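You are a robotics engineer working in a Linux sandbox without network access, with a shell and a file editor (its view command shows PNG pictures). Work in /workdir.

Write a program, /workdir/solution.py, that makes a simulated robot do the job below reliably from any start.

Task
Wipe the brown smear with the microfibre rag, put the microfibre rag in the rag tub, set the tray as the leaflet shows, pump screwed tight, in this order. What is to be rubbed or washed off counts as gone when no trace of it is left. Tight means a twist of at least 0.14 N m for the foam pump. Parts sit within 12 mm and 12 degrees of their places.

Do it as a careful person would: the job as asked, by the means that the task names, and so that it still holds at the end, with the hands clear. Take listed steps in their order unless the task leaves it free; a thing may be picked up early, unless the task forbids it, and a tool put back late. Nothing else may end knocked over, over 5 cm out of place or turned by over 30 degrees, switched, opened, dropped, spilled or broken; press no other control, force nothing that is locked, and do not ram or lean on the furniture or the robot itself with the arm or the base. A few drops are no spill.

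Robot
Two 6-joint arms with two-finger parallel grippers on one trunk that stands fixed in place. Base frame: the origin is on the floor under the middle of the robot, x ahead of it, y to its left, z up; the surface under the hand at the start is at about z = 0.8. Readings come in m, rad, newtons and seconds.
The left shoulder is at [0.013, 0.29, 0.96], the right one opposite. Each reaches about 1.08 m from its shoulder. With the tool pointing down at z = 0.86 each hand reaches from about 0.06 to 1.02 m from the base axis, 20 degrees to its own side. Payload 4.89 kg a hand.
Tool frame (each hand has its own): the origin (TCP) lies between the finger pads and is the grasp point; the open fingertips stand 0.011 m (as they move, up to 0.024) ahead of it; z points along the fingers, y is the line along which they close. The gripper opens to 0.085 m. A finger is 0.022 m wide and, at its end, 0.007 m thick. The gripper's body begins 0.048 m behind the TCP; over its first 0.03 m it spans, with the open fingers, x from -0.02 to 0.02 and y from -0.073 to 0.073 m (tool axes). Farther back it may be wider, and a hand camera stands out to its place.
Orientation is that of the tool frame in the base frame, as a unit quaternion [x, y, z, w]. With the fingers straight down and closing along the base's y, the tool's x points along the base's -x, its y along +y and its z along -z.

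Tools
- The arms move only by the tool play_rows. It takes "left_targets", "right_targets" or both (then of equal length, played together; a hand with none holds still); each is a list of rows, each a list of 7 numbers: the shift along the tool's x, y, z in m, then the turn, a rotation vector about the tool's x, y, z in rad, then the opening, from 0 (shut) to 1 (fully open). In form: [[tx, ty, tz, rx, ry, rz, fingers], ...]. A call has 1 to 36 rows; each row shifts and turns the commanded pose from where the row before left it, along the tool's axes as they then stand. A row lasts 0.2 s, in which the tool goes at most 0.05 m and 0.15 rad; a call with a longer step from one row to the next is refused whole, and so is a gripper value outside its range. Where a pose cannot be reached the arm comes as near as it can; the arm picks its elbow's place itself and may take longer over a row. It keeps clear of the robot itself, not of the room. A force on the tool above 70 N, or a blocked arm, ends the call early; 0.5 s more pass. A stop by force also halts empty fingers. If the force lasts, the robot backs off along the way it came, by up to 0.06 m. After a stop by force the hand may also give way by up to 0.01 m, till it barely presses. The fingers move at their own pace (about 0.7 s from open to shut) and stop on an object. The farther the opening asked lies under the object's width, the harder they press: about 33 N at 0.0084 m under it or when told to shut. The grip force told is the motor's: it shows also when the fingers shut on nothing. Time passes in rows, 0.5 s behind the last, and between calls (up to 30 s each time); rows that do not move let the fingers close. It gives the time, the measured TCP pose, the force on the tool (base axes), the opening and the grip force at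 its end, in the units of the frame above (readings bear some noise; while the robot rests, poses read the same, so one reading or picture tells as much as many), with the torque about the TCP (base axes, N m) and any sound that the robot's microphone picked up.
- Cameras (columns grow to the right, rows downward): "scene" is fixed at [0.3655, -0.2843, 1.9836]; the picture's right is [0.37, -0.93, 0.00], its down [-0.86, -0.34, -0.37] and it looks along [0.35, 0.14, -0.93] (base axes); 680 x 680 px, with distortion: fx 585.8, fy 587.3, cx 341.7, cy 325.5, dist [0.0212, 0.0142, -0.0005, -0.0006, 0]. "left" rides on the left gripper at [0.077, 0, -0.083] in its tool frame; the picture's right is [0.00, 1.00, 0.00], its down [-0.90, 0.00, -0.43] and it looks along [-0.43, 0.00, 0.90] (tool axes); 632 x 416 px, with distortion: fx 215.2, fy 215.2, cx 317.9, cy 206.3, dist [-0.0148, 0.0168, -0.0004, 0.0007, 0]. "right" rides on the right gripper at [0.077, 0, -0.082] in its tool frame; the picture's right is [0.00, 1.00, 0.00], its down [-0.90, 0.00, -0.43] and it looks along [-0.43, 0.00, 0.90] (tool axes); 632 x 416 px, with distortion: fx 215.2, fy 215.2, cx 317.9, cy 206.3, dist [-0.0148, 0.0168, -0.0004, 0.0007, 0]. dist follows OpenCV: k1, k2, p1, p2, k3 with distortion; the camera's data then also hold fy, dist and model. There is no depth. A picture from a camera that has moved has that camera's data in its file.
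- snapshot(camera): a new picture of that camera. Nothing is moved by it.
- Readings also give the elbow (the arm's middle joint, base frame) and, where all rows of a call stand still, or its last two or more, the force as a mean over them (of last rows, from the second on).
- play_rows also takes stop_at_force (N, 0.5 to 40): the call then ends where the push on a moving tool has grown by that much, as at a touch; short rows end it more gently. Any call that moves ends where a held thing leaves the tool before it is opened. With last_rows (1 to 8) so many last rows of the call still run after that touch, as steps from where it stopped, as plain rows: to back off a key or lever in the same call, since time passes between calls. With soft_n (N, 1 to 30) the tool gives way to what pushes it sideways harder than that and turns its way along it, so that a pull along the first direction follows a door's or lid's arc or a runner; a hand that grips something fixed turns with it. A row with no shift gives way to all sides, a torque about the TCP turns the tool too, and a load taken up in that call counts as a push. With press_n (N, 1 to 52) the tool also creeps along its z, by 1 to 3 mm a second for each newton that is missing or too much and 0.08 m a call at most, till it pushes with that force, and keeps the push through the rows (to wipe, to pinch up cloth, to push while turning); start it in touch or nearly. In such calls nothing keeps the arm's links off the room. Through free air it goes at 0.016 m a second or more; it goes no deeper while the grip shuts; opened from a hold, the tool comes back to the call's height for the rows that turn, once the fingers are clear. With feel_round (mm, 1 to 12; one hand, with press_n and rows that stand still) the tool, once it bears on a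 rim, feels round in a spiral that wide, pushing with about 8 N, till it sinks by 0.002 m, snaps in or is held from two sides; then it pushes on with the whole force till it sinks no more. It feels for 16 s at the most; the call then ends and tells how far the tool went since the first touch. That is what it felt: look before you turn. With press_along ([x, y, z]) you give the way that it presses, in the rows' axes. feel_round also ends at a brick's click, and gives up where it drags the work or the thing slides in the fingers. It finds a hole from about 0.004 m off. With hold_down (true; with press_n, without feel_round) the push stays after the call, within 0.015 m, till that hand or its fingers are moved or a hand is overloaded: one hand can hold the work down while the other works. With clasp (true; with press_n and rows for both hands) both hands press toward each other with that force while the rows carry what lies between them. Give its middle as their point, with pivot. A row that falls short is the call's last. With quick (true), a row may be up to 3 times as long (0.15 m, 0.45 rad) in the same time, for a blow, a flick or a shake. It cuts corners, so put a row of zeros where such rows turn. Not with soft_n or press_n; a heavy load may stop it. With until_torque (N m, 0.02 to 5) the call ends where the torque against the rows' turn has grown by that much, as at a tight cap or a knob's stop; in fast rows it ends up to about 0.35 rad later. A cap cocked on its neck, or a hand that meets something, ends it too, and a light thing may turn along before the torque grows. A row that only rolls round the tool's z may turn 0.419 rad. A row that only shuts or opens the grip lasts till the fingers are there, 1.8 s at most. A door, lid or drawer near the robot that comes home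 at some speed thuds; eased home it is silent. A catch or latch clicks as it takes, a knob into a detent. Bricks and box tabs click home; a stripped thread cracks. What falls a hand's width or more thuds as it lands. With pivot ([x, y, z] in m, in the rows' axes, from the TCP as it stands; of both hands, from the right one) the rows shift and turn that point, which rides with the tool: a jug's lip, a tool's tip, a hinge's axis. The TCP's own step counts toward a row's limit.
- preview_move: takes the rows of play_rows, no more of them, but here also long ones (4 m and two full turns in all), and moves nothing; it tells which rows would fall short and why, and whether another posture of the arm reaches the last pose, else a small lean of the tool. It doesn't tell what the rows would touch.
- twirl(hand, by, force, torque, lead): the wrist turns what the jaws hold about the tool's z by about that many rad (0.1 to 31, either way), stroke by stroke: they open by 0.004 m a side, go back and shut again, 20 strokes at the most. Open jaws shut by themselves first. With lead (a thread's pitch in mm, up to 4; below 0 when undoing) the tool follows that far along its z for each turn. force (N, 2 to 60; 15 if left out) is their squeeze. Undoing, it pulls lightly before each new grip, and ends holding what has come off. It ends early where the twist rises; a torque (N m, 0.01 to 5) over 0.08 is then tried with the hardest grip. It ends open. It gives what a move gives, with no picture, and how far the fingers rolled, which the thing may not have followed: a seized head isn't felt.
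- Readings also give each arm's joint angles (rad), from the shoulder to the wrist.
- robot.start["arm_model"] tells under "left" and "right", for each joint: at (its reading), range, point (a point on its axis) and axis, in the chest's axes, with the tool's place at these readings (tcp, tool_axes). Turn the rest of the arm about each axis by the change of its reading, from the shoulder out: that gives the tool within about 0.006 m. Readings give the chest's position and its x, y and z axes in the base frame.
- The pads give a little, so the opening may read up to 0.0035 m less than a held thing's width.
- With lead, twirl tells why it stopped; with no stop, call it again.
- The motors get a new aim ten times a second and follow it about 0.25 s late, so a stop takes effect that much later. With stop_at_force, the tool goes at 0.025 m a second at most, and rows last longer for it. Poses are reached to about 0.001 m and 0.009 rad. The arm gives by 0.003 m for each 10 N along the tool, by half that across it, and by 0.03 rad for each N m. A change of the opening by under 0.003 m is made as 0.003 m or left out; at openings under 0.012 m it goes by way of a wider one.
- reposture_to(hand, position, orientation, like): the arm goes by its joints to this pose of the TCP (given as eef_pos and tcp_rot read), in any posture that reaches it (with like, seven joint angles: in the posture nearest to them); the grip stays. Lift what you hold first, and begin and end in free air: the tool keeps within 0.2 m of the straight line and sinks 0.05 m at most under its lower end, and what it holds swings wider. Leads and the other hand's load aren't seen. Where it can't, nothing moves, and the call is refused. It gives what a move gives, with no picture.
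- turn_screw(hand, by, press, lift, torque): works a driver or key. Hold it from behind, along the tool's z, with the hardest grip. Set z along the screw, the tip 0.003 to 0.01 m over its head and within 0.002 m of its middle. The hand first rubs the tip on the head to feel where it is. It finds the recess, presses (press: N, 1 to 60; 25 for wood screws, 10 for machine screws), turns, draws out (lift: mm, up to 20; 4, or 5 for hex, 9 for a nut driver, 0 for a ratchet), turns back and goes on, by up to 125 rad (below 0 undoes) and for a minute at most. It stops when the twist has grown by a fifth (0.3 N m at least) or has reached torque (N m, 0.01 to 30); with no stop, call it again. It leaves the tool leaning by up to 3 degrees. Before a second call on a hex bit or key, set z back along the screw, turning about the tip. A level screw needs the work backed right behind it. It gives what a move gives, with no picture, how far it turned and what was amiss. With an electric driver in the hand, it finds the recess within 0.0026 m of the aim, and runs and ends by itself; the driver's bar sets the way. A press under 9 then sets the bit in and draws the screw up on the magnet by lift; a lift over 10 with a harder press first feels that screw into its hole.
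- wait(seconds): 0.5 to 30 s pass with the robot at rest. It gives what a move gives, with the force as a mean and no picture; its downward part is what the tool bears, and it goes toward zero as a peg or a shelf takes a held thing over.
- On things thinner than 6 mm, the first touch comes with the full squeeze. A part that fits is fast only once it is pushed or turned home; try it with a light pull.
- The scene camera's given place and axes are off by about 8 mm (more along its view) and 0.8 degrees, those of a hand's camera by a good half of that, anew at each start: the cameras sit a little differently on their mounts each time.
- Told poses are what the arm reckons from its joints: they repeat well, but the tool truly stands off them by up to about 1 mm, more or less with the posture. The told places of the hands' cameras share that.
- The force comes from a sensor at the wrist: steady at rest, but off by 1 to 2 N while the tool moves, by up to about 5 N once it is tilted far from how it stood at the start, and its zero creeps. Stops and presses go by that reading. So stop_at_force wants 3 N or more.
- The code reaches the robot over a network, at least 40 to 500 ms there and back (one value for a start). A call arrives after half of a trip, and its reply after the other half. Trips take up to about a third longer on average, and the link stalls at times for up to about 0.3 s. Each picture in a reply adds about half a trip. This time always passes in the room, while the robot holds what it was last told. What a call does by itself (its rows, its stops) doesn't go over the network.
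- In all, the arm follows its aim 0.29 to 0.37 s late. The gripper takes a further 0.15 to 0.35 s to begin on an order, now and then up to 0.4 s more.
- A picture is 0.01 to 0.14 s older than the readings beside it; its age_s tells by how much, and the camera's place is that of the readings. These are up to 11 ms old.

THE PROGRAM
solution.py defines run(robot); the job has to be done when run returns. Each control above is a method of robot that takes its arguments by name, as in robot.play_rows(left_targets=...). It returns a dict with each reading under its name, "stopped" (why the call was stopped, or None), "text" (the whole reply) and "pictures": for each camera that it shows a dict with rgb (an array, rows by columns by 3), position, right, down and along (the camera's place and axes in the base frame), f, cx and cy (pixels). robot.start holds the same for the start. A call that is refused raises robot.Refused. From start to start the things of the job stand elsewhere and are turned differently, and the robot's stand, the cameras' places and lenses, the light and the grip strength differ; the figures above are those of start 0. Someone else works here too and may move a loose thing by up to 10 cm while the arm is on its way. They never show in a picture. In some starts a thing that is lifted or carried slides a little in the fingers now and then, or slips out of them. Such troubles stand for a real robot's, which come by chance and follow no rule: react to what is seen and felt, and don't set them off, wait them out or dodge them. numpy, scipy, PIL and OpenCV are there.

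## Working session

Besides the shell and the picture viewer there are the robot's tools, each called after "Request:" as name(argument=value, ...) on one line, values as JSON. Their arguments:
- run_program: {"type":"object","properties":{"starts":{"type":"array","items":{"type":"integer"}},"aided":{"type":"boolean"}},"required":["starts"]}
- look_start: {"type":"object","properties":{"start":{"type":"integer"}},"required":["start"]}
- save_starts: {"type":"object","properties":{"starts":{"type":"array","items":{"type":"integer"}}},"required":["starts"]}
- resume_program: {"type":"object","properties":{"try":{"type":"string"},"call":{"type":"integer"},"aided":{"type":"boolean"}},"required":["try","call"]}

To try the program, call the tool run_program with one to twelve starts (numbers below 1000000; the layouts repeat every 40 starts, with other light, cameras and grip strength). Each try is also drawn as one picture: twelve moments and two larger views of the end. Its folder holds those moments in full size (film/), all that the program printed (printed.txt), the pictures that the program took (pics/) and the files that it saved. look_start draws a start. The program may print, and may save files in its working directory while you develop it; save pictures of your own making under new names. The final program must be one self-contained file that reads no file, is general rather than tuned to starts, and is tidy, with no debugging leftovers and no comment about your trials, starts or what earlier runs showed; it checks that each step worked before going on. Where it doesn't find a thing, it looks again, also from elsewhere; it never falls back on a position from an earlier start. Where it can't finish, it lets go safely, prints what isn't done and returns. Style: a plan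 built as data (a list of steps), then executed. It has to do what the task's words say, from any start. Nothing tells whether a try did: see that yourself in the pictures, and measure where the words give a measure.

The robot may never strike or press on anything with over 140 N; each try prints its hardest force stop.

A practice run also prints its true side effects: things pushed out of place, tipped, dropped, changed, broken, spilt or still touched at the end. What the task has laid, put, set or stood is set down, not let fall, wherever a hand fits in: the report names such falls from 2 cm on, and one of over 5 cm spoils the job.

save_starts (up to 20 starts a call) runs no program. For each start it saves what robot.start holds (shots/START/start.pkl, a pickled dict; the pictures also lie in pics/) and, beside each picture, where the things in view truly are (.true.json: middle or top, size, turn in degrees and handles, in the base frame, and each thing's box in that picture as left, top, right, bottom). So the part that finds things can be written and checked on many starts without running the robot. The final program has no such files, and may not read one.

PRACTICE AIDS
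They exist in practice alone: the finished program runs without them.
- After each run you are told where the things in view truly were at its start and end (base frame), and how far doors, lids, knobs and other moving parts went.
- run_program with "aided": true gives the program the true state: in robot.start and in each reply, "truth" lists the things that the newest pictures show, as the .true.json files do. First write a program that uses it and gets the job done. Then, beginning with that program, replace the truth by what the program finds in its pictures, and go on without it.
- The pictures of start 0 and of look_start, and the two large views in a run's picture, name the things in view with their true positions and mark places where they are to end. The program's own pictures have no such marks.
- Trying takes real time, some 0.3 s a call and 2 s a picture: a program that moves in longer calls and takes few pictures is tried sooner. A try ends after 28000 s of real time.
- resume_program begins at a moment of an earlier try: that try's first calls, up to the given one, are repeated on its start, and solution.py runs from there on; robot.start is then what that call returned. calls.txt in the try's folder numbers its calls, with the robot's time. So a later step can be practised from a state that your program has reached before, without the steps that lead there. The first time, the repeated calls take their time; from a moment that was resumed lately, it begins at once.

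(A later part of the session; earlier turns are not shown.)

```bash
cd /workdir && cat src/f_scene.py
```

```text
# ------------------------------------------------------------------ the scene

FAR, RAG_SWEEP = 0.04, 0.08
DOUBTFUL, CONVINCING = 0.0, 0.3
HEAD = 0.152 * UP
GRID_STEP = 0.003
GRID = np.stack([*np.meshgrid(np.arange(0.15, 1.4, GRID_STEP), np.arange(-1.05, 0.85, GRID_STEP), indexing="ij")], -1)


class Thing:
    """A thing of the job: where it is believed to be, and what is known of its label.

    It is `lost` when a picture has shown that it is no longer there.
    """

    def __init__(self, name, kind):
        self.name, self.kind, self.model = name, kind, MODELS[kind]
        self.pose, self.lost = None, True
        self.riders = []
        self.reaches = (10, 7, 5, 3, 2, 2) if self.model.reach > 0.1 else (5, 3, 2, 2)
        self.votes = np.zeros(len(ROUND))

    def __str__(self):
        return "the " + self.name

    @property
    def middle(self):
        return self.model.middle(self.pose)

    @property
    def upright(self):
        return lean(self.pose) < 0.01

    def move_to(self, where):
        """Believe the thing, with all that rides on it, to have been moved to a new pose."""
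        for rider in self.riders:
            rider.move_to(where @ inverse(self.pose) @ rider.pose)
        self.pose, self.lost = where, False

    def play(self):
        """The motions by which the believed pose may be wrong. All but the pump only slide and turn where they rest."""
        if self.kind == "pump":
            return freedom(0.004, [0.1, 0.1, 0], self.pose[:3, :3])
        turns = self.model.symmetry > 0 and not self.model.label or not self.upright
        return freedom([0.004, 0.004, 0], [0, 0, turns * min(0.15, 0.006 / self.model.reach)])

    def find_front(self, evidence):
        """Add what the views show of the label or nozzle to what was seen before, and turn the pose to it."""
        if not self.model.label and self.kind != "pump":
            return
        for entry in evidence:
            votes = (label_votes if self.model.label else nozzle_votes)(entry, self.pose)
            self.votes = self.votes + votes * (0.2 / norm(entry.view.eye - self.middle)) ** 2
        turn = front_of(self.votes)[0] - np.pi
        self.pose, self.votes = self.pose @ spin("z", turn), np.roll(self.votes, -round(turn / ROUND[1]))


class Scene:
    """All that is known of the counter and the things on it."""

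    def __init__(self, kinds):
        self.things = {name: Thing(name, kind) for name, kind in kinds.items()}
        self.low, self.high = np.array([0.2, -1.0]), np.array([1.2, 0.8])
        self.smear = np.zeros((0, 2))

    def __getitem__(self, name):
        return self.things[name]

    def known(self, but=()):
        return [thing for thing in self.things.values() if thing.pose is not None and thing not in but]

    def on_counter(self, points, inset=0.0):
        x, y = points[..., 0], points[..., 1]
        return (x > self.low[0] + inset) & (x < self.high[0] - inset) & (y > self.low[1] + inset) & (y < self.high[1] - inset)

    def gaps(self, centres, radii, but=()):
        """For each set of balls, how far it stays from the counter, the walls and each thing."""
        found = [centres[..., 2] - COUNTER, self.high[0] - centres[..., 0], self.high[1] - centres[..., 1]]
        found = [(gap - radii).min(-1) for gap in found]
        for thing in self.known(but):
            gap = np.broadcast_to(radii + FAR, centres.shape[:-1]).copy()
            near = norm(centres - thing.middle) < thing.model.reach + gap
            local = apply(inverse(thing.pose), centres[near])
            gap[near] = np.min([part.distance(local) for part in thing.model.solids], axis=0)
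            found.append((gap - radii).min(-1))
        return np.stack(found, -1).clip(max=FAR)

    def level_at(self, point):
        """The height of the counter or the tray's floor under a point."""
        tray = self["tray"].pose
        return COUNTER + TRAY_FLOOR * (tray is not None and 0.01 < norm(point - tray[:3, 3]) < 0.16)

    def plan_view(self, views, picture, level=COUNTER, but=None):
        """The mean over the views of `picture(view)` at the grid's points, where it is seen."""
        points = np.concatenate([GRID, np.full(GRID.shape[:2] + (1,), level)], -1)
        screens = [] if but is None else [(part, thing.pose) for thing in self.known(but) for part in thing.model.solids]
        total, weight = 0.0, 1e-3
        for view in views:
            pixels = view.project(points)
            seen = sampled((~(view.unseen | covered(view, screens, 3))).astype(np.float32), pixels) > 0.99
            seen = seen / norm(points - view.eye) ** 3
            total, weight = total + seen * sampled(picture(view), pixels), weight + seen
        return total / weight, weight > 0.1

    def patch_of(self, views, paints, level, but, near=None):
        """The grid's points in the largest patch that has these paints, or in those that touch given points."""
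        chance = self.plan_view(views, lambda view: view.chance(paints), level, but)[0]
        inside = (chance > 0.4) & self.on_counter(GRID, 0.02)
        inside = cv2.morphologyEx(inside.astype(np.uint8), cv2.MORPH_OPEN, np.ones((3, 3)))
        count, patches = cv2.connectedComponents(cv2.dilate(inside, np.ones((5, 5))))
        sizes = np.bincount(patches[inside > 0], minlength=count + 1)
        return GRID[(patches == sizes.argmax()) & (inside > 0)]

    def traces(self, view):
        """The points of the smear's place that still look stained."""
        chance = self.plan_view([view], lambda view: view.chance(["smear"]), but=())[0]
        inside = cv2.morphologyEx((chance > 0.4).astype(np.uint8), cv2.MORPH_OPEN, np.ones((2, 2)))
        points = GRID[inside > 0]
        return points[cdist(points, self.smear).min(1) < 0.005]

    def measure_counter(self, views):
        """Find the counter's four edges; walls stand at the far one and the left one."""
        rises = np.zeros((2,) + GRID.shape[:2])
        for view in views:
            light, seen = self.plan_view([view], lambda view: np.ascontiguousarray(view.tone[..., 2]))
            seen = cv2.erode(seen.astype(np.uint8), np.ones((5, 5)))
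            rises += seen * np.clip(np.gradient(blurred(light, 1.0)), -0.04, 0.04)
        for axis, places, splits in ((0, GRID[:, 0, 0], (0.5, 1.0)), (1, GRID[0, :, 1], (-0.6, 0.45))):
            rise = rises[axis].sum(1 - axis)
            self.low[axis] = places[np.argmax(rise * (places < splits[0]))]
            self.high[axis] = places[np.argmin(rise * (places > splits[1]))]

    def agreement(self, thing, view):
        """How well a view bears out the believed pose, and how much of the thing it would show."""
        pixel = view.project(thing.middle)
        if norm(thing.middle - view.eye) > 0.55 or np.any((pixel < 0) | (pixel > view.camera.shape[::-1])):
            return 0.0, 0.0
        return np.ravel(scores(self.evidence(thing, [view]), thing.pose[None]))

    def review(self, view, but=()):
        """Check the things against a new view, and follow those that were moved."""
        for thing in self.known(but):
            score, sight = self.agreement(thing, view)
            if sight > 0.4 and (thing.lost or score < DOUBTFUL and backing(self.evidence(thing, [view]), thing.pose) < UNBACKED):
                self.track(thing, view)

    def adopt(self, thing, where, views):
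        """Take a thing to be where a search has found it."""
        thing.move_to(where)
        thing.votes = np.zeros(len(ROUND))
        self.refit(thing, views)

    def evidence(self, thing, views, anywhere=False):
        """The views' evidence of a thing, less what other things would hide of it there, or anywhere."""
        def hides(part, where, eye):
            middle = (where @ part.middle)[:3, 3]
            return anywhere or (norm(middle - eye) < norm(thing.middle - eye)
                                and apply(where, part.corners)[:, 2].max() > thing.middle[2])

        parts = [(part, rival.pose) for rival in self.known([thing, self["tray"]]) if not rival.lost
                 for part in rival.model.solids]
        found = []
        for view in views:
            masked = covered(view, [entry for entry in parts if hides(*entry, view.eye)])
            if anywhere:
                masked |= ~self.on_counter(view.on_level(view.camera.pixels, COUNTER))
            found.append(Evidence(view, thing.model, masked, 0.3 * anywhere))
        return found

    def plausible(self, thing, poses):
        """Whether the thing would be on the counter in these poses, and not inside another."""
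        middles = thing.model.middle(poses)
        if thing.name == "leaflet":
            return self.on_counter(middles) & (poses[:, 0, 0] > 0.85) & (poses[:, 0, 3] > self["tray"].middle[0])
        return self.on_counter(middles) & (self.gaps(middles[:, None], 0.005, [thing, self["tray"]]).min(-1) > 0)

    def search(self, thing, views, within=np.inf, tumbled=False):
        """Look for a thing in the views, within a distance of where it was. Gives its pose and score."""
        model, evidence = thing.model, self.evidence(thing, views, anywhere=True)
        tumbled |= thing.name == "pump"

        def allowed(poses):
            near = thing.pose is None or norm((model.middle(poses) - thing.middle)[:, :2]) < within
            return self.plausible(thing, poses) & near

        rests = model.rests if tumbled else model.rests[:1]
        poses = np.concatenate([proposals(entry, rests, COUNTER, 3000 // len(views)) for entry in evidence])
        poses = poses[allowed(poses)]
        if not len(poses):
            return None, -1.0
        size = 0.004 + 0.08 * model.reach
        where = climb(evidence, poses[::1 + len(poses) // 800], freedom([size, size, 0], [0, 0, 0.3]), allowed)
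        where = model.grounded(where, self.level_at(model.middle(where) * [1, 1, 0] + (COUNTER + 0.01) * UP))
        if thing.name == "pump":
            head = where[:3, :3] @ HEAD + where[:3, 3]
            heads = head + np.multiply.outer(np.linspace(-0.03, 0.1, 14), views[-1].eye - head)[:, None]
            turns = Rotation.random(150, rng=RANDOM).as_rotvec()
            poses = np.concatenate([[where], (pose(heads, turns) @ pose(-HEAD)).reshape(-1, 4, 4)])
            where = climb(evidence, poses, freedom(0.005, 0.2), lambda p: model.lowest(p) > COUNTER - 0.004, 9)
        return where, scores(evidence, where[None])[0][0]

    def refit(self, thing, views):
        evidence = self.evidence(thing, views)
        thing.pose = fitted(evidence, thing.pose, thing.play(), thing.reaches)
        thing.find_front(evidence)

    def track(self, thing, view):
        """Follow a thing that should be about where it was, and say whether the view shows it."""
        evidence, start = self.evidence(thing, [view]), thing.pose

        def starts():
            yield start
            yield climb(evidence, start[None].repeat(6, 0), 2 * thing.play())
            where, score = self.search(thing, [view], within=0.14)
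            if score > CONVINCING:
                yield marks_aligned([view], where) if thing.name == "tray" else where

        where, backed = best_fit(evidence, starts(), thing.play(), thing.reaches)
        thing.lost = backed < UNBACKED
        if not thing.lost:
            moved = norm(thing.model.middle(where) - thing.middle)
            if moved > 0.012:
                print(f"{thing} is {moved:.3f} m from where it was")
                thing.move_to(where)
                thing.votes = np.zeros(len(ROUND))
            thing.pose = where
            thing.find_front(evidence)
        return not thing.lost

    def track_in_hand(self, thing, view):
        """Follow a held thing's sliding and turning between the pads."""
        evidence, axes = [Evidence(view, thing.model)], view.tool[:3, :3]
        slides = RANDOM.normal(size=(40, 6)) @ freedom([0.006, 0, 0.006], [0, 0.15, 0], axes).T
        slides *= np.linspace(0, 1.5, len(slides))[:, None]
        starts = nudged(thing.pose, slides, apply(inverse(thing.pose), view.tool[None, :3, 3])[0])
        where, backed = best_fit(evidence, starts, freedom([0.002, 0.0004, 0.002], [0.005, 0.03, 0.005], axes), (6, 4, 3, 2))
        if backed > UNBACKED:
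            thing.move_to(where)
            thing.find_front(evidence)
```

```bash
cd /workdir && cat src/g_planning.py
```

```text
# ------------------------------------------------------------------ planning

STAND_OFF, LIFT, FINGER_ROOM = 0.085, 0.04, 0.0045
ANY_SIDE = np.radians(np.arange(0, 360, 15))
ENDS, SIDES = np.radians([0, 180]), np.radians([90, 270])
NO_LOAD = np.zeros((0, 4))
PARKED = {"left": shift(0.33, 0.25, 1.12) @ DOWN, "right": shift(0.36, -0.42, 1.12) @ DOWN}
PARKED_BALLS = {hand: Posture(hand, tool).balls(FULL_OPENING) for hand, tool in PARKED.items()}
COLLAR_GRIP = shift(z=0.124) @ DOWN


class Setback(Exception):
    """Something went wrong that another try may mend."""


class Grasps:
    """The ways to grip a kind of thing, as tool poses in its frame.

    Each grip gives its width, the turns about z that it allows, the height of the fingers'
    lowest corner, how far they reach past the thing's axis, and a cost.
    """

    def __init__(self, kind, squeeze, *grips):
        self.squeeze, found = squeeze, []
        for width, turns, low, bite, cost in grips:
            turn, tilt = (a.ravel() for a in np.meshgrid(turns, np.radians(np.arange(-110, 111, 10))))
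            height = low + bite * np.abs(np.cos(tilt)) + 0.011 * np.abs(np.sin(tilt))
            poses = shift(z=height) @ spin("z", turn) @ spin("y", tilt) @ DOWN @ shift(z=bite - fingertip(width))
            balls = apply(poses[:, None] @ shift(z=-np.linspace(0, 0.06, 7)), hand_balls(width + 2 * FINGER_ROOM))
            gaps = np.min([part.distance(balls.reshape(-1, 3)) for part in MODELS[kind].solids], axis=0)
            poses = poses[(gaps.reshape(balls.shape[:-1]) - BALL_RADII[:balls.shape[2]]).min((1, 2)) > 0.002]
            found.append((poses, np.full(len(poses), width), np.full(len(poses), cost)))
        self.poses, self.widths, self.costs = (np.concatenate(column) for column in zip(*found))


GRASPS = {
    "bottle": Grasps("bottle", .012, (.054, ANY_SIDE, .064, .01, 0), (.054, ANY_SIDE, .04, .012, .1)),
    "pump": Grasps("pump", .012, (.0366, ANY_SIDE, .09, .009, 0), (.0314, ANY_SIDE, .143, .006, 3)),
    "dish": Grasps("dish", .007, (.055, SIDES, .0035, .004, 0), (.078, ENDS, .0035, .004, .2)),
    "soap": Grasps("soap", .007, (.0376, SIDES, .0135, .003, 0), (.0596, ENDS, .0135, .003, .1)),
    "glass": Grasps("glass", .005, (.05, ANY_SIDE, .05, .012, 0)),
    "cover": Grasps("cover", .004, (.058, ANY_SIDE, .0035, .004, 0)),
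    "block": Grasps("block", .009, (.042, SIDES, .005, .006, 0)),
    **dict.fromkeys(("orange", "blue", "pink"), Grasps(
        "pink", .009, (.027, ANY_SIDE, .042, .012, 0), (.027, ANY_SIDE, .04, .005, .3)))}
STEADYING = Grasps("bottle", .012, (.054, ANY_SIDE, .03, .012, 0))

Transfer = namedtuple("Transfer", "cost hand grasp width goal")
NO_TRANSFER = Transfer(np.inf, None, None, None, None)


class Goal:
    """Where a thing is to go: any of some poses on a support or on the counter, `sink` deep within it."""

    def __init__(self, places, support=None, sink=0.0):
        self.places, self.support, self.sink, self.rise = places, support, sink, sink + 0.025

    @property
    def poses(self):
        return self.places if self.support is None else self.support.pose @ self.places

    def met_by(self, thing):
        misses = np.array([thing.model.error(thing.pose, where) for where in self.poses])
        return not thing.lost and (misses < [0.007, 0.135]).all(1).any()


def gazing(target, yaw, pitch, distance):
    """Tool poses whose camera sees a point, clear of the fingers, along `yaw` and `pitch` from straight down."""
    eyes = pose(target) @ spin("z", yaw) @ spin("y", -pitch) @ shift(z=distance) @ DOWN
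    return eyes @ spin("y", 0.22) @ shift(-0.077, 0, 0.083)


def strain(hand, *tools):
    """The cost of how near to its limits the arm comes in the given batches of poses."""
    ease = np.min([Posture(hand, batch).ease for batch in np.broadcast_arrays(*tools)], axis=0)
    return np.where(ease > 0, 1.5 * (1 - ease) ** 2, np.inf)


def station_strain(hand, tools, rise):
    """The cost of gripping or letting go in these poses, of standing off from them and of rising."""
    slant = lean(tools @ DOWN)
    return (strain(hand, tools, tools @ shift(z=-STAND_OFF), shift(z=rise) @ tools)
            + np.where(slant < 1.45, 0.6 * slant * (1 + slant), np.inf) + 0.4 * (-tools[..., 2, 0]).clip(0))


def crowding(gaps, room=0.015):
    """The cost of gaps to obstacles (the last axis) that are less than `room`."""
    return np.where(gaps.min(-1) > 0.001, np.sum((1 - gaps / room).clip(0) ** 2, -1), np.inf)


def apart(balls, others):
    """How far each set of one arm's balls stays from all the given sets of the other's."""
    big = BALL_RADII > 0.02
    gaps = cdist(balls[..., big, :].reshape(-1, 3), others[..., big, :].reshape(-1, 3))
    gaps = (gaps.reshape(len(gaps), -1, big.sum()) - BALL_RADII[big]).min((1, 2))
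    return (gaps.reshape(balls.shape[:-2] + (-1,)) - BALL_RADII[big]).min(-1)


class Planner:
    """Chooses grasps, resting places, viewpoints and ways that keep clear of the scene."""

    def __init__(self, scene, arms):
        self.scene, self.arms = scene, arms

    def gaps(self, hand, tools, width, but=()):
        """How far the arm would stay from the counter, the walls, each thing and, last, the other arm when parked."""
        balls = Posture(hand, tools).balls(width)
        return np.concatenate([self.scene.gaps(balls, 1.1 * BALL_RADII - 0.0007, but),
                               (apart(balls, PARKED_BALLS[other(hand)])[..., None] / 3 - 0.008).clip(max=FAR)], -1)

    def detour(self, hand, tools):
        """The cost of getting from where the hand is to these poses."""
        here = self.arms.tool(hand)
        return (0.15 * np.abs(Posture(hand, tools).roll - Posture(hand, here).roll)
                + norm(tools[..., :3, 3] - here[:3, 3]))

    def station_crowding(self, hand, tools, widths, rise, but, support=None):
        """The cost of what the hand comes near to at a grasp. It may come close to what the thing rests on."""
        rooms = [0.004, 0.015, 0.015, *(0.004 if thing in (support, self.scene["tray"]) else 0.015
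                                        for thing in self.scene.known(but)), 0.015]
        opened = tools[:, None] @ shift(z=-np.array([0, 0.02, 0.05, STAND_OFF]))
        shut = shift(z=[0, rise / 2, rise]) @ tools[:, None]
        widths = np.minimum(widths[:, None] + np.repeat([2 * FINGER_ROOM, 0], [4, 3]), FULL_OPENING)
        return 2 * crowding(self.gaps(hand, np.concatenate([opened, shut], 1), widths, but).min(1), np.array(rooms))

    def transfer(self, thing, start, goal):
        """The cheapest way to take a thing from a pose to a goal in a single grasp."""
        grasps, goals, best = GRASPS[thing.kind], goal.poses, NO_TRANSFER
        for hand in HANDS:
            picks = start @ grasps.poses
            first = grasps.costs + station_strain(hand, picks, LIFT) + 0.3 * self.detour(hand, picks)
            usable = np.flatnonzero(first < best.cost)
            places = goals[:, None] @ grasps.poses[usable]
            costs = first[usable] + station_strain(hand, places, goal.rise)
            costs += 0.05 * np.abs(Posture(hand, places).roll - Posture(hand, picks[usable]).roll)
            live = costs.min(0) < best.cost
            if not live.any():
                continue
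            costs[:, live] += self.station_crowding(hand, picks[usable[live]], grasps.widths[usable[live]], LIFT, [thing])
            order = np.argsort(costs.ravel())
            for chunk in np.split(order, range(150, 1501, 150))[:-1]:
                place, k = np.unravel_index(chunk[costs.ravel()[chunk] < best.cost], costs.shape)
                if len(k):
                    widths = grasps.widths[usable[k]]
                    totals = costs[place, k] + self.station_crowding(
                        hand, places[place, k], widths, goal.rise, [thing, *thing.riders], goal.support)
                    n = totals.argmin()
                    if totals[n] < best.cost:
                        best = Transfer(totals[n], hand, grasps.poses[usable[k[n]]], widths[n], goal)
        return best

    def placement(self, hand, thing, goal):
        """Which of a goal's poses the held thing is best brought to."""
        tools = goal.poses @ inverse(thing.pose) @ self.arms.tool(hand)
        widths = np.full(len(tools), self.arms.width(hand))
        costs = (station_strain(hand, tools, goal.rise) + self.detour(hand, tools)
                 + self.station_crowding(hand, tools, widths, goal.rise, [thing, *thing.riders], goal.support))
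        if np.isinf(costs.min()):
            raise Setback(f"{thing} cannot be set down there as it is held")
        return costs.argmin()

    def free_spots(self, thing, towards, count):
        """Roomy points of the counter near a given one, well away from the smear and from each other."""
        spots = GRID[::8, ::8].reshape(-1, 2)
        spots = spots[self.scene.on_counter(spots, thing.model.reach + 0.03) & (spots[:, 0] > 0.4)]
        size = thing.model.reach if thing.kind in ("pump", "block") or not thing.upright else 0.03
        room = self.scene.gaps(np.c_[spots, np.full(len(spots), COUNTER + 0.02)][:, None], size + 0.04, [thing])
        costs = norm(spots - towards[:2]) + 0.5 * crowding(room[:, 1:] + 0.025, 0.06).clip(max=20)
        costs += 9.0 * (cdist(spots, self.scene.smear[::10]) < RAG_SWEEP + size + 0.01).any(1)
        for _ in range(count):
            spot = spots[costs.argmin()]
            costs += norm(spots - spot) < 0.12
            yield spot

    def resting_poses(self, thing, spot, turns):
        """Poses of the thing on a spot of the counter: upright if it is, or else in any way that it can lie."""
        rests = thing.model.rests[1:] if thing.kind == "pump" else thing.model.rests[:1 if thing.upright else None]
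        poses = (spin("z", np.linspace(0, 2 * np.pi, turns, endpoint=False))[:, None] @ rests).reshape(-1, 4, 4)
        return pose((np.r_[spot, 0] - thing.model.middle(poses)) * [1, 1, 0] + COUNTER * UP) @ poses

    def relay(self, thing, goal):
        """The cheapest transfer to a resting place from which the goal can be reached, costed with that."""
        best = NO_TRANSFER
        for spot in self.free_spots(thing, (thing.middle + 2 * goal.poses[0, :3, 3]) / 3 * [0.7, 1, 1], 2):
            for rest in self.resting_poses(thing, spot, 8 if thing.model.symmetry else 1):
                first = self.transfer(thing, thing.pose, Goal(rest[None]))
                if first.cost < best.cost:
                    cost = first.cost + self.transfer(thing, rest, goal).cost
                    best = first._replace(cost=cost) if cost < best.cost else best
        return best

    def opening(self, hand, tool, width):
        """The opening with which the fingers best keep clear of a thing and its neighbours."""
        widths = np.minimum(width + 2 * np.linspace(0.013, FINGER_ROOM, 5), FULL_OPENING)
        tools = np.broadcast_to(tool @ shift(z=-np.array([0, 0.02, 0.05])), (5, 3, 4, 4))
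        return widths[np.argmin(np.sum((1 - self.gaps(hand, tools, widths[:, None]).min(1) / 0.012).clip(0) ** 2, -1))]

    def stance(self, hand, points, width, yaws=ANY_SIDE):
        """The cost and the orientation, leaning as little as may be, that best bring the tool to all the points."""
        yaw, tilt, side = (a.ravel() for a in np.meshgrid(yaws, np.radians([0, 8, 16, 24, 32]), ANY_SIDE[::3]))
        turns = pose(turn=tilt[:, None] * SPOKES[(side / ROUND[1]).round().astype(int)]) @ spin("z", yaw) @ DOWN
        tools = pose(points) @ turns[:, None]
        costs = (strain(hand, tools, shift(z=0.16) @ tools).max(1) + 4 * tilt ** 2 + 12 * turns[:, 2, 1] ** 2
                 + crowding(self.gaps(hand, tools, width)[..., 1:].min(1), 0.03) + self.detour(hand, tools[:, 0]))
        return costs.min(), turns[costs.argmin()]

    def steadying(self, bottle):
        """The cost, the hand and the tool pose that best steady a bottle while the other hand screws the pump on."""
        but, options = [self.scene["bottle"], self.scene["pump"]], []
        above = bottle @ shift(z=0.02) @ spin("z", ANY_SIDE[::2]) @ COLLAR_GRIP
        for hand in HANDS:
            driver, tools = other(hand), bottle @ STEADYING.poses
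            costs = (station_strain(hand, tools, 0.0) + strain(driver, above, shift(z=LIFT) @ above).min()
                     + crowding(self.gaps(driver, above, FULL_OPENING, but).min(0))
                     + self.station_crowding(hand, tools, STEADYING.widths, 0.0, but))
            between_arms = apart(Posture(hand, tools).balls(0.054), Posture(driver, above).balls(FULL_OPENING))
            costs += 3 * crowding(between_arms[:, None] - 0.02, 0.05)
            options.append((costs.min(), hand, tools[costs.argmin()]))
        return min(options, key=lambda option: option[0])

    def viewpoint(self, hands, target, sides, pitch, distance, but=()):
        """A hand and a tool pose whose camera sees a point from about one of the given sides and this pitch."""
        side, slope, far, flip = (a.ravel() for a in np.meshgrid(
            ANY_SIDE, pitch + np.array([-0.17, 0, 0.17]), distance + np.array([0, 0.06, 0.12]), ENDS))
        tools = gazing(target, side + np.pi - flip, slope * np.cos(flip), far)
        eyes = apply(tools, np.array([[0.077, 0, -0.083]]))
        sight = target + (eyes - target) * np.linspace(0.05, 0.6, 12)[:, None]
        costs = (np.abs(wrap(side[:, None] - sides)).min(1) ** 2 + 4 * (slope - pitch) ** 2 + 4 * (far - distance)
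                 + 2.0 * (self.scene.gaps(sight, 0.004, but)[:, 3:].min(-1) < 0))
        options = []
        for hand in hands:
            totals = (costs + strain(hand, tools) + self.detour(hand, tools)
                      + crowding(self.gaps(hand, tools, FULL_OPENING) - 0.012, 0.025))
            if len(hands) == 1:
                totals += crowding(apart(Posture(hand, tools).balls(FULL_OPENING), self.arms.balls(other(hand)))[:, None] - 0.05, 0.05)
            options.append((totals.min(), hand, tools[totals.argmin()]))
        cost, hand, tool = min(options, key=lambda option: option[0])
        if np.isinf(cost):
            raise Setback("no camera can be brought there")
        return hand, tool

    def ways(self, hand, start, end, count):
        """Random ways that rise, cross in a bow while the tool turns, and sink."""
        low = min(start[2, 3], end[2, 3])
        height = low + np.where(np.arange(count) < 16, 0.02 * np.arange(count), RANDOM.uniform(0, 0.3, count))
        wild = np.arange(count)[:, None] >= 16
        share = np.linspace(0, 1, 25)
        places = start[:3, 3] + share[:, None] * (end - start)[:3, 3] + np.zeros((count, 1, 3))
        places[..., :2] += (4 * share * (1 - share))[:, None] * (wild * RANDOM.normal(size=(count, 2)) * 0.09)[:, None]
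        places[..., 2] = height[:, None].clip(start[2, 3]) * (1 - share) + height[:, None].clip(end[2, 3]) * share
        *_, z, w = Rotation.from_matrix((end @ inverse(start))[:3, :3]).as_quat()
        unrolled = Posture(hand, start).roll - Posture(hand, end).roll
        yaw = unrolled + wrap(2 * np.arctan2(z, w) - unrolled)
        progress = share ** np.exp(wild * RANDOM.normal(size=(count, 1)) * 0.3)
        rest = turn_of(inverse(start) @ spin("z", -yaw) @ end)
        crossing = spin("z", progress * yaw) @ start @ pose(turn=progress[..., None] * rest)
        crossing[..., :3, 3] = places
        legs = np.linspace(0, 1, 4, endpoint=False)[:, None, None]
        return np.concatenate([start + legs * (crossing[:, :1] - start), crossing,
                               end + legs[::-1] * (crossing[:, -1:] - end)], 1)

    def route(self, hand, end, load=NO_LOAD, but=()):
        """Poses, one row apart, that take the tool and its load (balls in its frame) clear of all to a pose."""
        start, width = self.arms.tool(hand), max(self.arms.opening[hand], min(self.arms.width(hand), FULL_OPENING))
        radii = np.r_[BALL_RADII, load[:, 3]]
        for count in (50, 200, 200):
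            ways = self.ways(hand, start, end, count)
            posture = Posture(hand, ways)
            balls = posture.balls(width)
            gaps = np.concatenate([self.scene.gaps(np.concatenate([balls, apply(ways, load[:, :3])], -2), radii, but),
                                   apart(balls, self.arms.balls(other(hand)))[..., None] / 2], -1)
            least = np.minimum(gaps[:, :1], gaps[:, -1:]).clip(max=0.012) - 0.003
            free = ((gaps > least).all((1, 2)) & (posture.ease > posture.ease[0, 0].clip(max=0) - 0.1).all(1)
                    & (np.abs(np.diff(posture.roll)) < 1.5).all(1))
            lengths = norm(np.diff(ways[..., :3, 3], axis=1)) + 0.1 * np.abs(np.diff(posture.roll))
            heights = ways[:, 1:, 2, 3] - COUNTER
            burden = (1 + 60 * np.sum((1 - gaps[:, 1:] / 0.033).clip(0) ** 2, -1) + (1 - posture.ease[:, 1:]) ** 2
                      + (20 * (heights - heights.min()) if len(load) else 40 * (0.14 - heights).clip(0)))
            costs = np.where(free, np.sum(lengths * burden, 1), np.inf)
            if free.any():
                way = ways[costs.argmin()]
                legs = [paced(leg, pace)[1:] for leg, pace in ((way[:5], 0.022), (way[4:-4], ROW_SHIFT), (way[-5:], 0.022))
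                        if not np.allclose(leg[0], leg[-1], atol=1e-4)]
                return np.concatenate([way[:1], *legs])
        raise Setback(f"no free way for the {hand} hand")
```

```bash
cd /workdir && cat src/h_skills.py
```

```text
# ------------------------------------------------------------------ skills

HANGING_RAG = np.array([(0, 0, .04, .045)] + [(x, y, .075, .03) for x in (-.04, .04) for y in (-.025, .025)])
SWEEP = [np.array([x, y, COUNTER]) for x, y in (
    (.6, -.3), (.9, -.3), (.9, -.6), (.6, -.65), (.4, -.35), (.6, .1), (.9, .1), (.85, .35), (.5, .3))]
TOUCH, COSTLY, RELAY_COST = 4.0, 3.5, 1.5
DITHERS = [(0, 0), (0, 0), (.002, 0), (-.002, 0), (0, .002), (0, -.002)]


def near(first, second, distance, angle):
    step = inverse(first) @ second
    return norm(step[:3, 3]) < distance and norm(turn_of(step)) < angle


class Worker:
    """Looking, taking, carrying and setting down, each checked as it is done.

    One hand works at a time: `hand` holds the thing `held` in the pose `grip`, or the rag.
    """

    def __init__(self, robot, kinds):
        self.arms, self.scene = Arms(robot), Scene(kinds)
        self.planner = Planner(self.scene, self.arms)
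        self.hand = self.held = self.grip = None
        self.has_rag = False

    def carried(self, hand):
        return [self.held, *self.held.riders] if self.held and hand == self.hand else []

    def after_move(self, hand, stopped):
        """Keep track of what the hand holds. Passes on why the move was stopped."""
        if self.carried(hand):
            thing = self.held
            thing.move_to(self.arms.tool(hand) @ self.grip)
            if not self.arms.grips(hand):
                thing.move_to(thing.model.grounded(thing.pose, COUNTER))
                thing.lost, self.held = True, None
                raise Setback(f"{thing} has slipped out of the fingers")
        if self.has_rag and hand == self.hand and self.arms.width(hand) < 0.0012:
            self.has_rag = False
            raise Setback("the rag has slipped out of the fingers")
        return stopped

    def go(self, hand, *targets, **options):
        return self.after_move(hand, self.arms.go(hand, *targets, **options))

    def travel(self, hand, end):
        """Take a hand, with what it holds, through free air to a pose."""
        carried = self.carried(hand)
        shells = [apply(inverse(self.arms.tool(hand)) @ thing.pose, thing.model.shell) for thing in carried]
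        load = np.vstack([HANGING_RAG if self.has_rag and hand == self.hand else NO_LOAD]
                         + [np.c_[shell, np.zeros(len(shell))] for shell in shells])
        if near(self.arms.tool(hand), end, 0.002, 0.02):
            return
        stopped = self.after_move(hand, self.arms.follow(hand, self.planner.route(hand, end, load, carried)))
        if stopped or not near(self.arms.tool(hand), end, 0.015, 0.06):
            raise Setback(f"the {hand} hand did not get where it should ({stopped})")

    def make_way_for(self, hand):
        self.travel(other(hand), PARKED[other(hand)])

    def look(self, hand):
        view = self.arms.view(hand)
        self.scene.review(view, but=self.carried(self.hand))
        return view

    def inspect(self, target, sides=ANY_SIDE, pitch=0.15, distance=0.3, but=()):
        """Bring a free hand's camera to look at a point."""
        busy = self.held or self.has_rag
        hand, tool = self.planner.viewpoint([other(self.hand)] if busy else HANDS, target, sides, pitch, distance, but)
        if not busy:
            self.make_way_for(hand)
        self.travel(hand, tool)
        return self.look(hand)

    def find(self, thing):
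        """Look for a lost thing, first round where it was and then all over the counter."""
        views = []
        for k, spot in enumerate(([] if thing.pose is None else [thing.middle] * 3) + SWEEP):
            views = views[-1:] + [self.inspect(spot, np.pi + 2.1 * k, 0.4)]
            if thing.lost:
                where, score = self.scene.search(thing, views, tumbled=True)
                if score > CONVINCING:
                    self.scene.adopt(thing, where, views)
            if not thing.lost:
                return
        raise Setback(f"{thing} is nowhere to be seen")

    def read_label(self, thing):
        """Look at a labelled thing from the side till it is clear which way it faces."""
        for k in range(3):
            if not thing.model.label or not thing.upright or thing.lost or front_of(thing.votes)[1] < 0.06:
                return
            edges = heading(-thing.pose[:3, 0]) + np.array([-1, 1]) * (LABEL_SPAN + 0.5 * k)
            self.scene.track(thing, self.inspect(thing.middle, edges, 0.8, 0.2, [thing]))

    def approach(self, thing, transfer):
        """Stand off from a grasp and look. Says whether the thing is as the grasp was planned for."""
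        hand, tool = transfer.hand, thing.pose @ transfer.grasp
        self.make_way_for(hand)
        self.arms.opening[hand] = self.planner.opening(hand, tool, transfer.width)
        self.travel(hand, tool @ shift(z=-STAND_OFF))
        return self.scene.track(thing, self.look(hand)) and near(tool, thing.pose @ transfer.grasp, 0.008, 0.1)

    def close_on(self, hand, thing, tool, width, squeeze):
        """Advance from the stand-off and grip a thing, or back off again if it is not there."""
        self.arms.go(hand, tool @ shift(z=-STAND_OFF), tool @ shift(z=-0.065), pace=0.02)
        trouble = self.arms.go(hand, tool, pace=0.005, stop_at_force=TOUCH)
        opening = self.arms.opening[hand]
        if not trouble:
            self.arms.set_fingers(hand, width - squeeze)
            if self.arms.grips(hand) and abs(self.arms.width(hand) - width) < 0.005:
                return
            trouble = f"the fingers stand {self.arms.width(hand):.4f} m apart"
        self.withdraw(hand, opening)
        raise Setback(f"{thing} was not gripped: {trouble}")

    def withdraw(self, hand, opening):
        self.arms.set_fingers(hand, opening)
        self.arms.go(hand, self.arms.tool(hand) @ shift(z=-STAND_OFF), pace=0.025)

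    def take(self, thing, transfer):
        hand = transfer.hand
        self.close_on(hand, thing, thing.pose @ transfer.grasp, transfer.width, GRASPS[thing.kind].squeeze)
        self.hand, self.held, self.grip = hand, thing, inverse(transfer.grasp)
        for support in self.scene.known():
            support.riders = [rider for rider in support.riders if rider is not thing]
        self.go(hand, shift(z=LIFT) @ self.arms.tool(hand), pace=0.015)
        self.check_grip(self.look(hand))

    def check_grip(self, view):
        """Measure how the held thing sits in the fingers."""
        self.scene.track_in_hand(self.held, view)
        self.grip = inverse(view.tool) @ self.held.pose

    def hover(self, goal):
        """Bring the held thing over a goal as both are seen from there. Gives the pose it is to sink to."""
        hand, thing = self.hand, self.held
        for _ in range(4):
            place = self.planner.placement(hand, thing, goal)
            self.travel(hand, shift(z=goal.rise) @ goal.poses[place] @ inverse(self.grip))
            view = self.look(hand)
            self.check_grip(view)
            if goal.support and not self.scene.track(goal.support, view):
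                raise Setback(f"{goal.support} is not where it was")
            if near(shift(z=goal.rise) @ goal.poses[place], thing.pose, 0.01, 0.1):
                return goal.poses[place]
        raise Setback(f"{thing} does not stay still in the fingers")

    def put(self, goal):
        """Lower the held thing till it bears, and let go if it has gone all the way down."""
        hand, thing = self.hand, self.held
        for dither in DITHERS:
            where = self.hover(goal)
            tool = shift(*dither) @ where @ inverse(self.grip)
            self.go(hand, shift(z=goal.rise - 0.005) @ tool, shift(z=goal.sink + 0.008) @ tool, pace=0.012)
            self.go(hand, shift(z=-0.008) @ tool, pace=0.002 + goal.sink / 40, stop_at_force=TOUCH)
            if thing.pose[2, 3] - where[2, 3] < 0.006:
                break
            print(f"{thing} has caught {thing.pose[2, 3] - where[2, 3]:.3f} m above its place")
            self.go(hand, shift(z=goal.rise) @ tool, pace=0.015)
        else:
            raise Setback(f"{thing} will not go down into its place")
        thing.move_to(where)
        self.held = None
        if goal.support:
            goal.support.riders.append(thing)
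        self.withdraw(hand, self.planner.opening(hand, self.arms.tool(hand), self.arms.width(hand)))
        self.scene.track(thing, self.look(hand))

    def bring(self, thing, goal):
        """Bring a thing to a goal, by way of a resting place where one grasp cannot do it."""
        for _ in range(8):
            for needed in (goal.support, thing):
                if needed and needed.lost:
                    self.find(needed)
            self.read_label(thing)
            if goal.met_by(thing):
                return
            transfer = self.planner.transfer(thing, thing.pose, goal)
            if transfer.cost > COSTLY:
                relay = self.planner.relay(thing, goal)
                transfer = relay if relay.cost + RELAY_COST < transfer.cost else transfer
            if np.isinf(transfer.cost):
                raise Setback(f"there is no way to grip {thing}")
            if self.approach(thing, transfer):
                self.take(thing, transfer)
                self.put(transfer.goal)
        raise Setback(f"{thing} does not end up in its place")

    def aside(self, thing, count=1):
        """A goal on the free counter near a thing."""
        turns = 24 if thing.model.symmetry and self.held else 1
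        return Goal(np.concatenate([self.planner.resting_poses(thing, spot, turns)
                                    for spot in self.planner.free_spots(thing, thing.middle, count)]))

    def drag(self, thing, way):
        """Draw the tray or the tub over the counter, with the fingers inside its leading wall."""
        start, ahead = thing.middle, way / norm(way)
        points = thing.pose[:3, 3] + 0.034 * UP + np.arange(0, 0.2, 0.001)[:, None] * ahead
        gaps = thing.model.solids[0].distance(apply(inverse(thing.pose), points - 0.02 * UP))
        first, last = points[np.argmax(gaps < 0.028)], points[np.argmax(gaps < 0.011)] + way
        cost, turn, hand = min((self.planner.stance(hand, [first], 0.03, heading(way) + ENDS) + (hand,) for hand in HANDS),
                               key=lambda option: option[0])
        if np.isinf(cost):
            raise Setback(f"there is no way to reach into {thing}")
        self.make_way_for(hand)
        self.arms.opening[hand] = 0.03
        self.travel(hand, pose(first + 0.06 * UP) @ turn)
        if self.scene.track(thing, self.look(hand)) and norm(thing.middle - start) < 0.008:
            if not self.go(hand, pose(first) @ turn, pace=0.005, stop_at_force=TOUCH):
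                self.go(hand, pose(last) @ turn, pace=0.005, stop_at_force=15)
                thing.move_to(pose(way + self.arms.tool(hand)[:3, 3] - last) @ thing.pose)
            self.go(hand, pose(0.1 * UP - 0.01 * ahead) @ self.arms.tool(hand), pace=0.02)
            self.scene.track(thing, self.look(hand))
        return thing.middle - start
```

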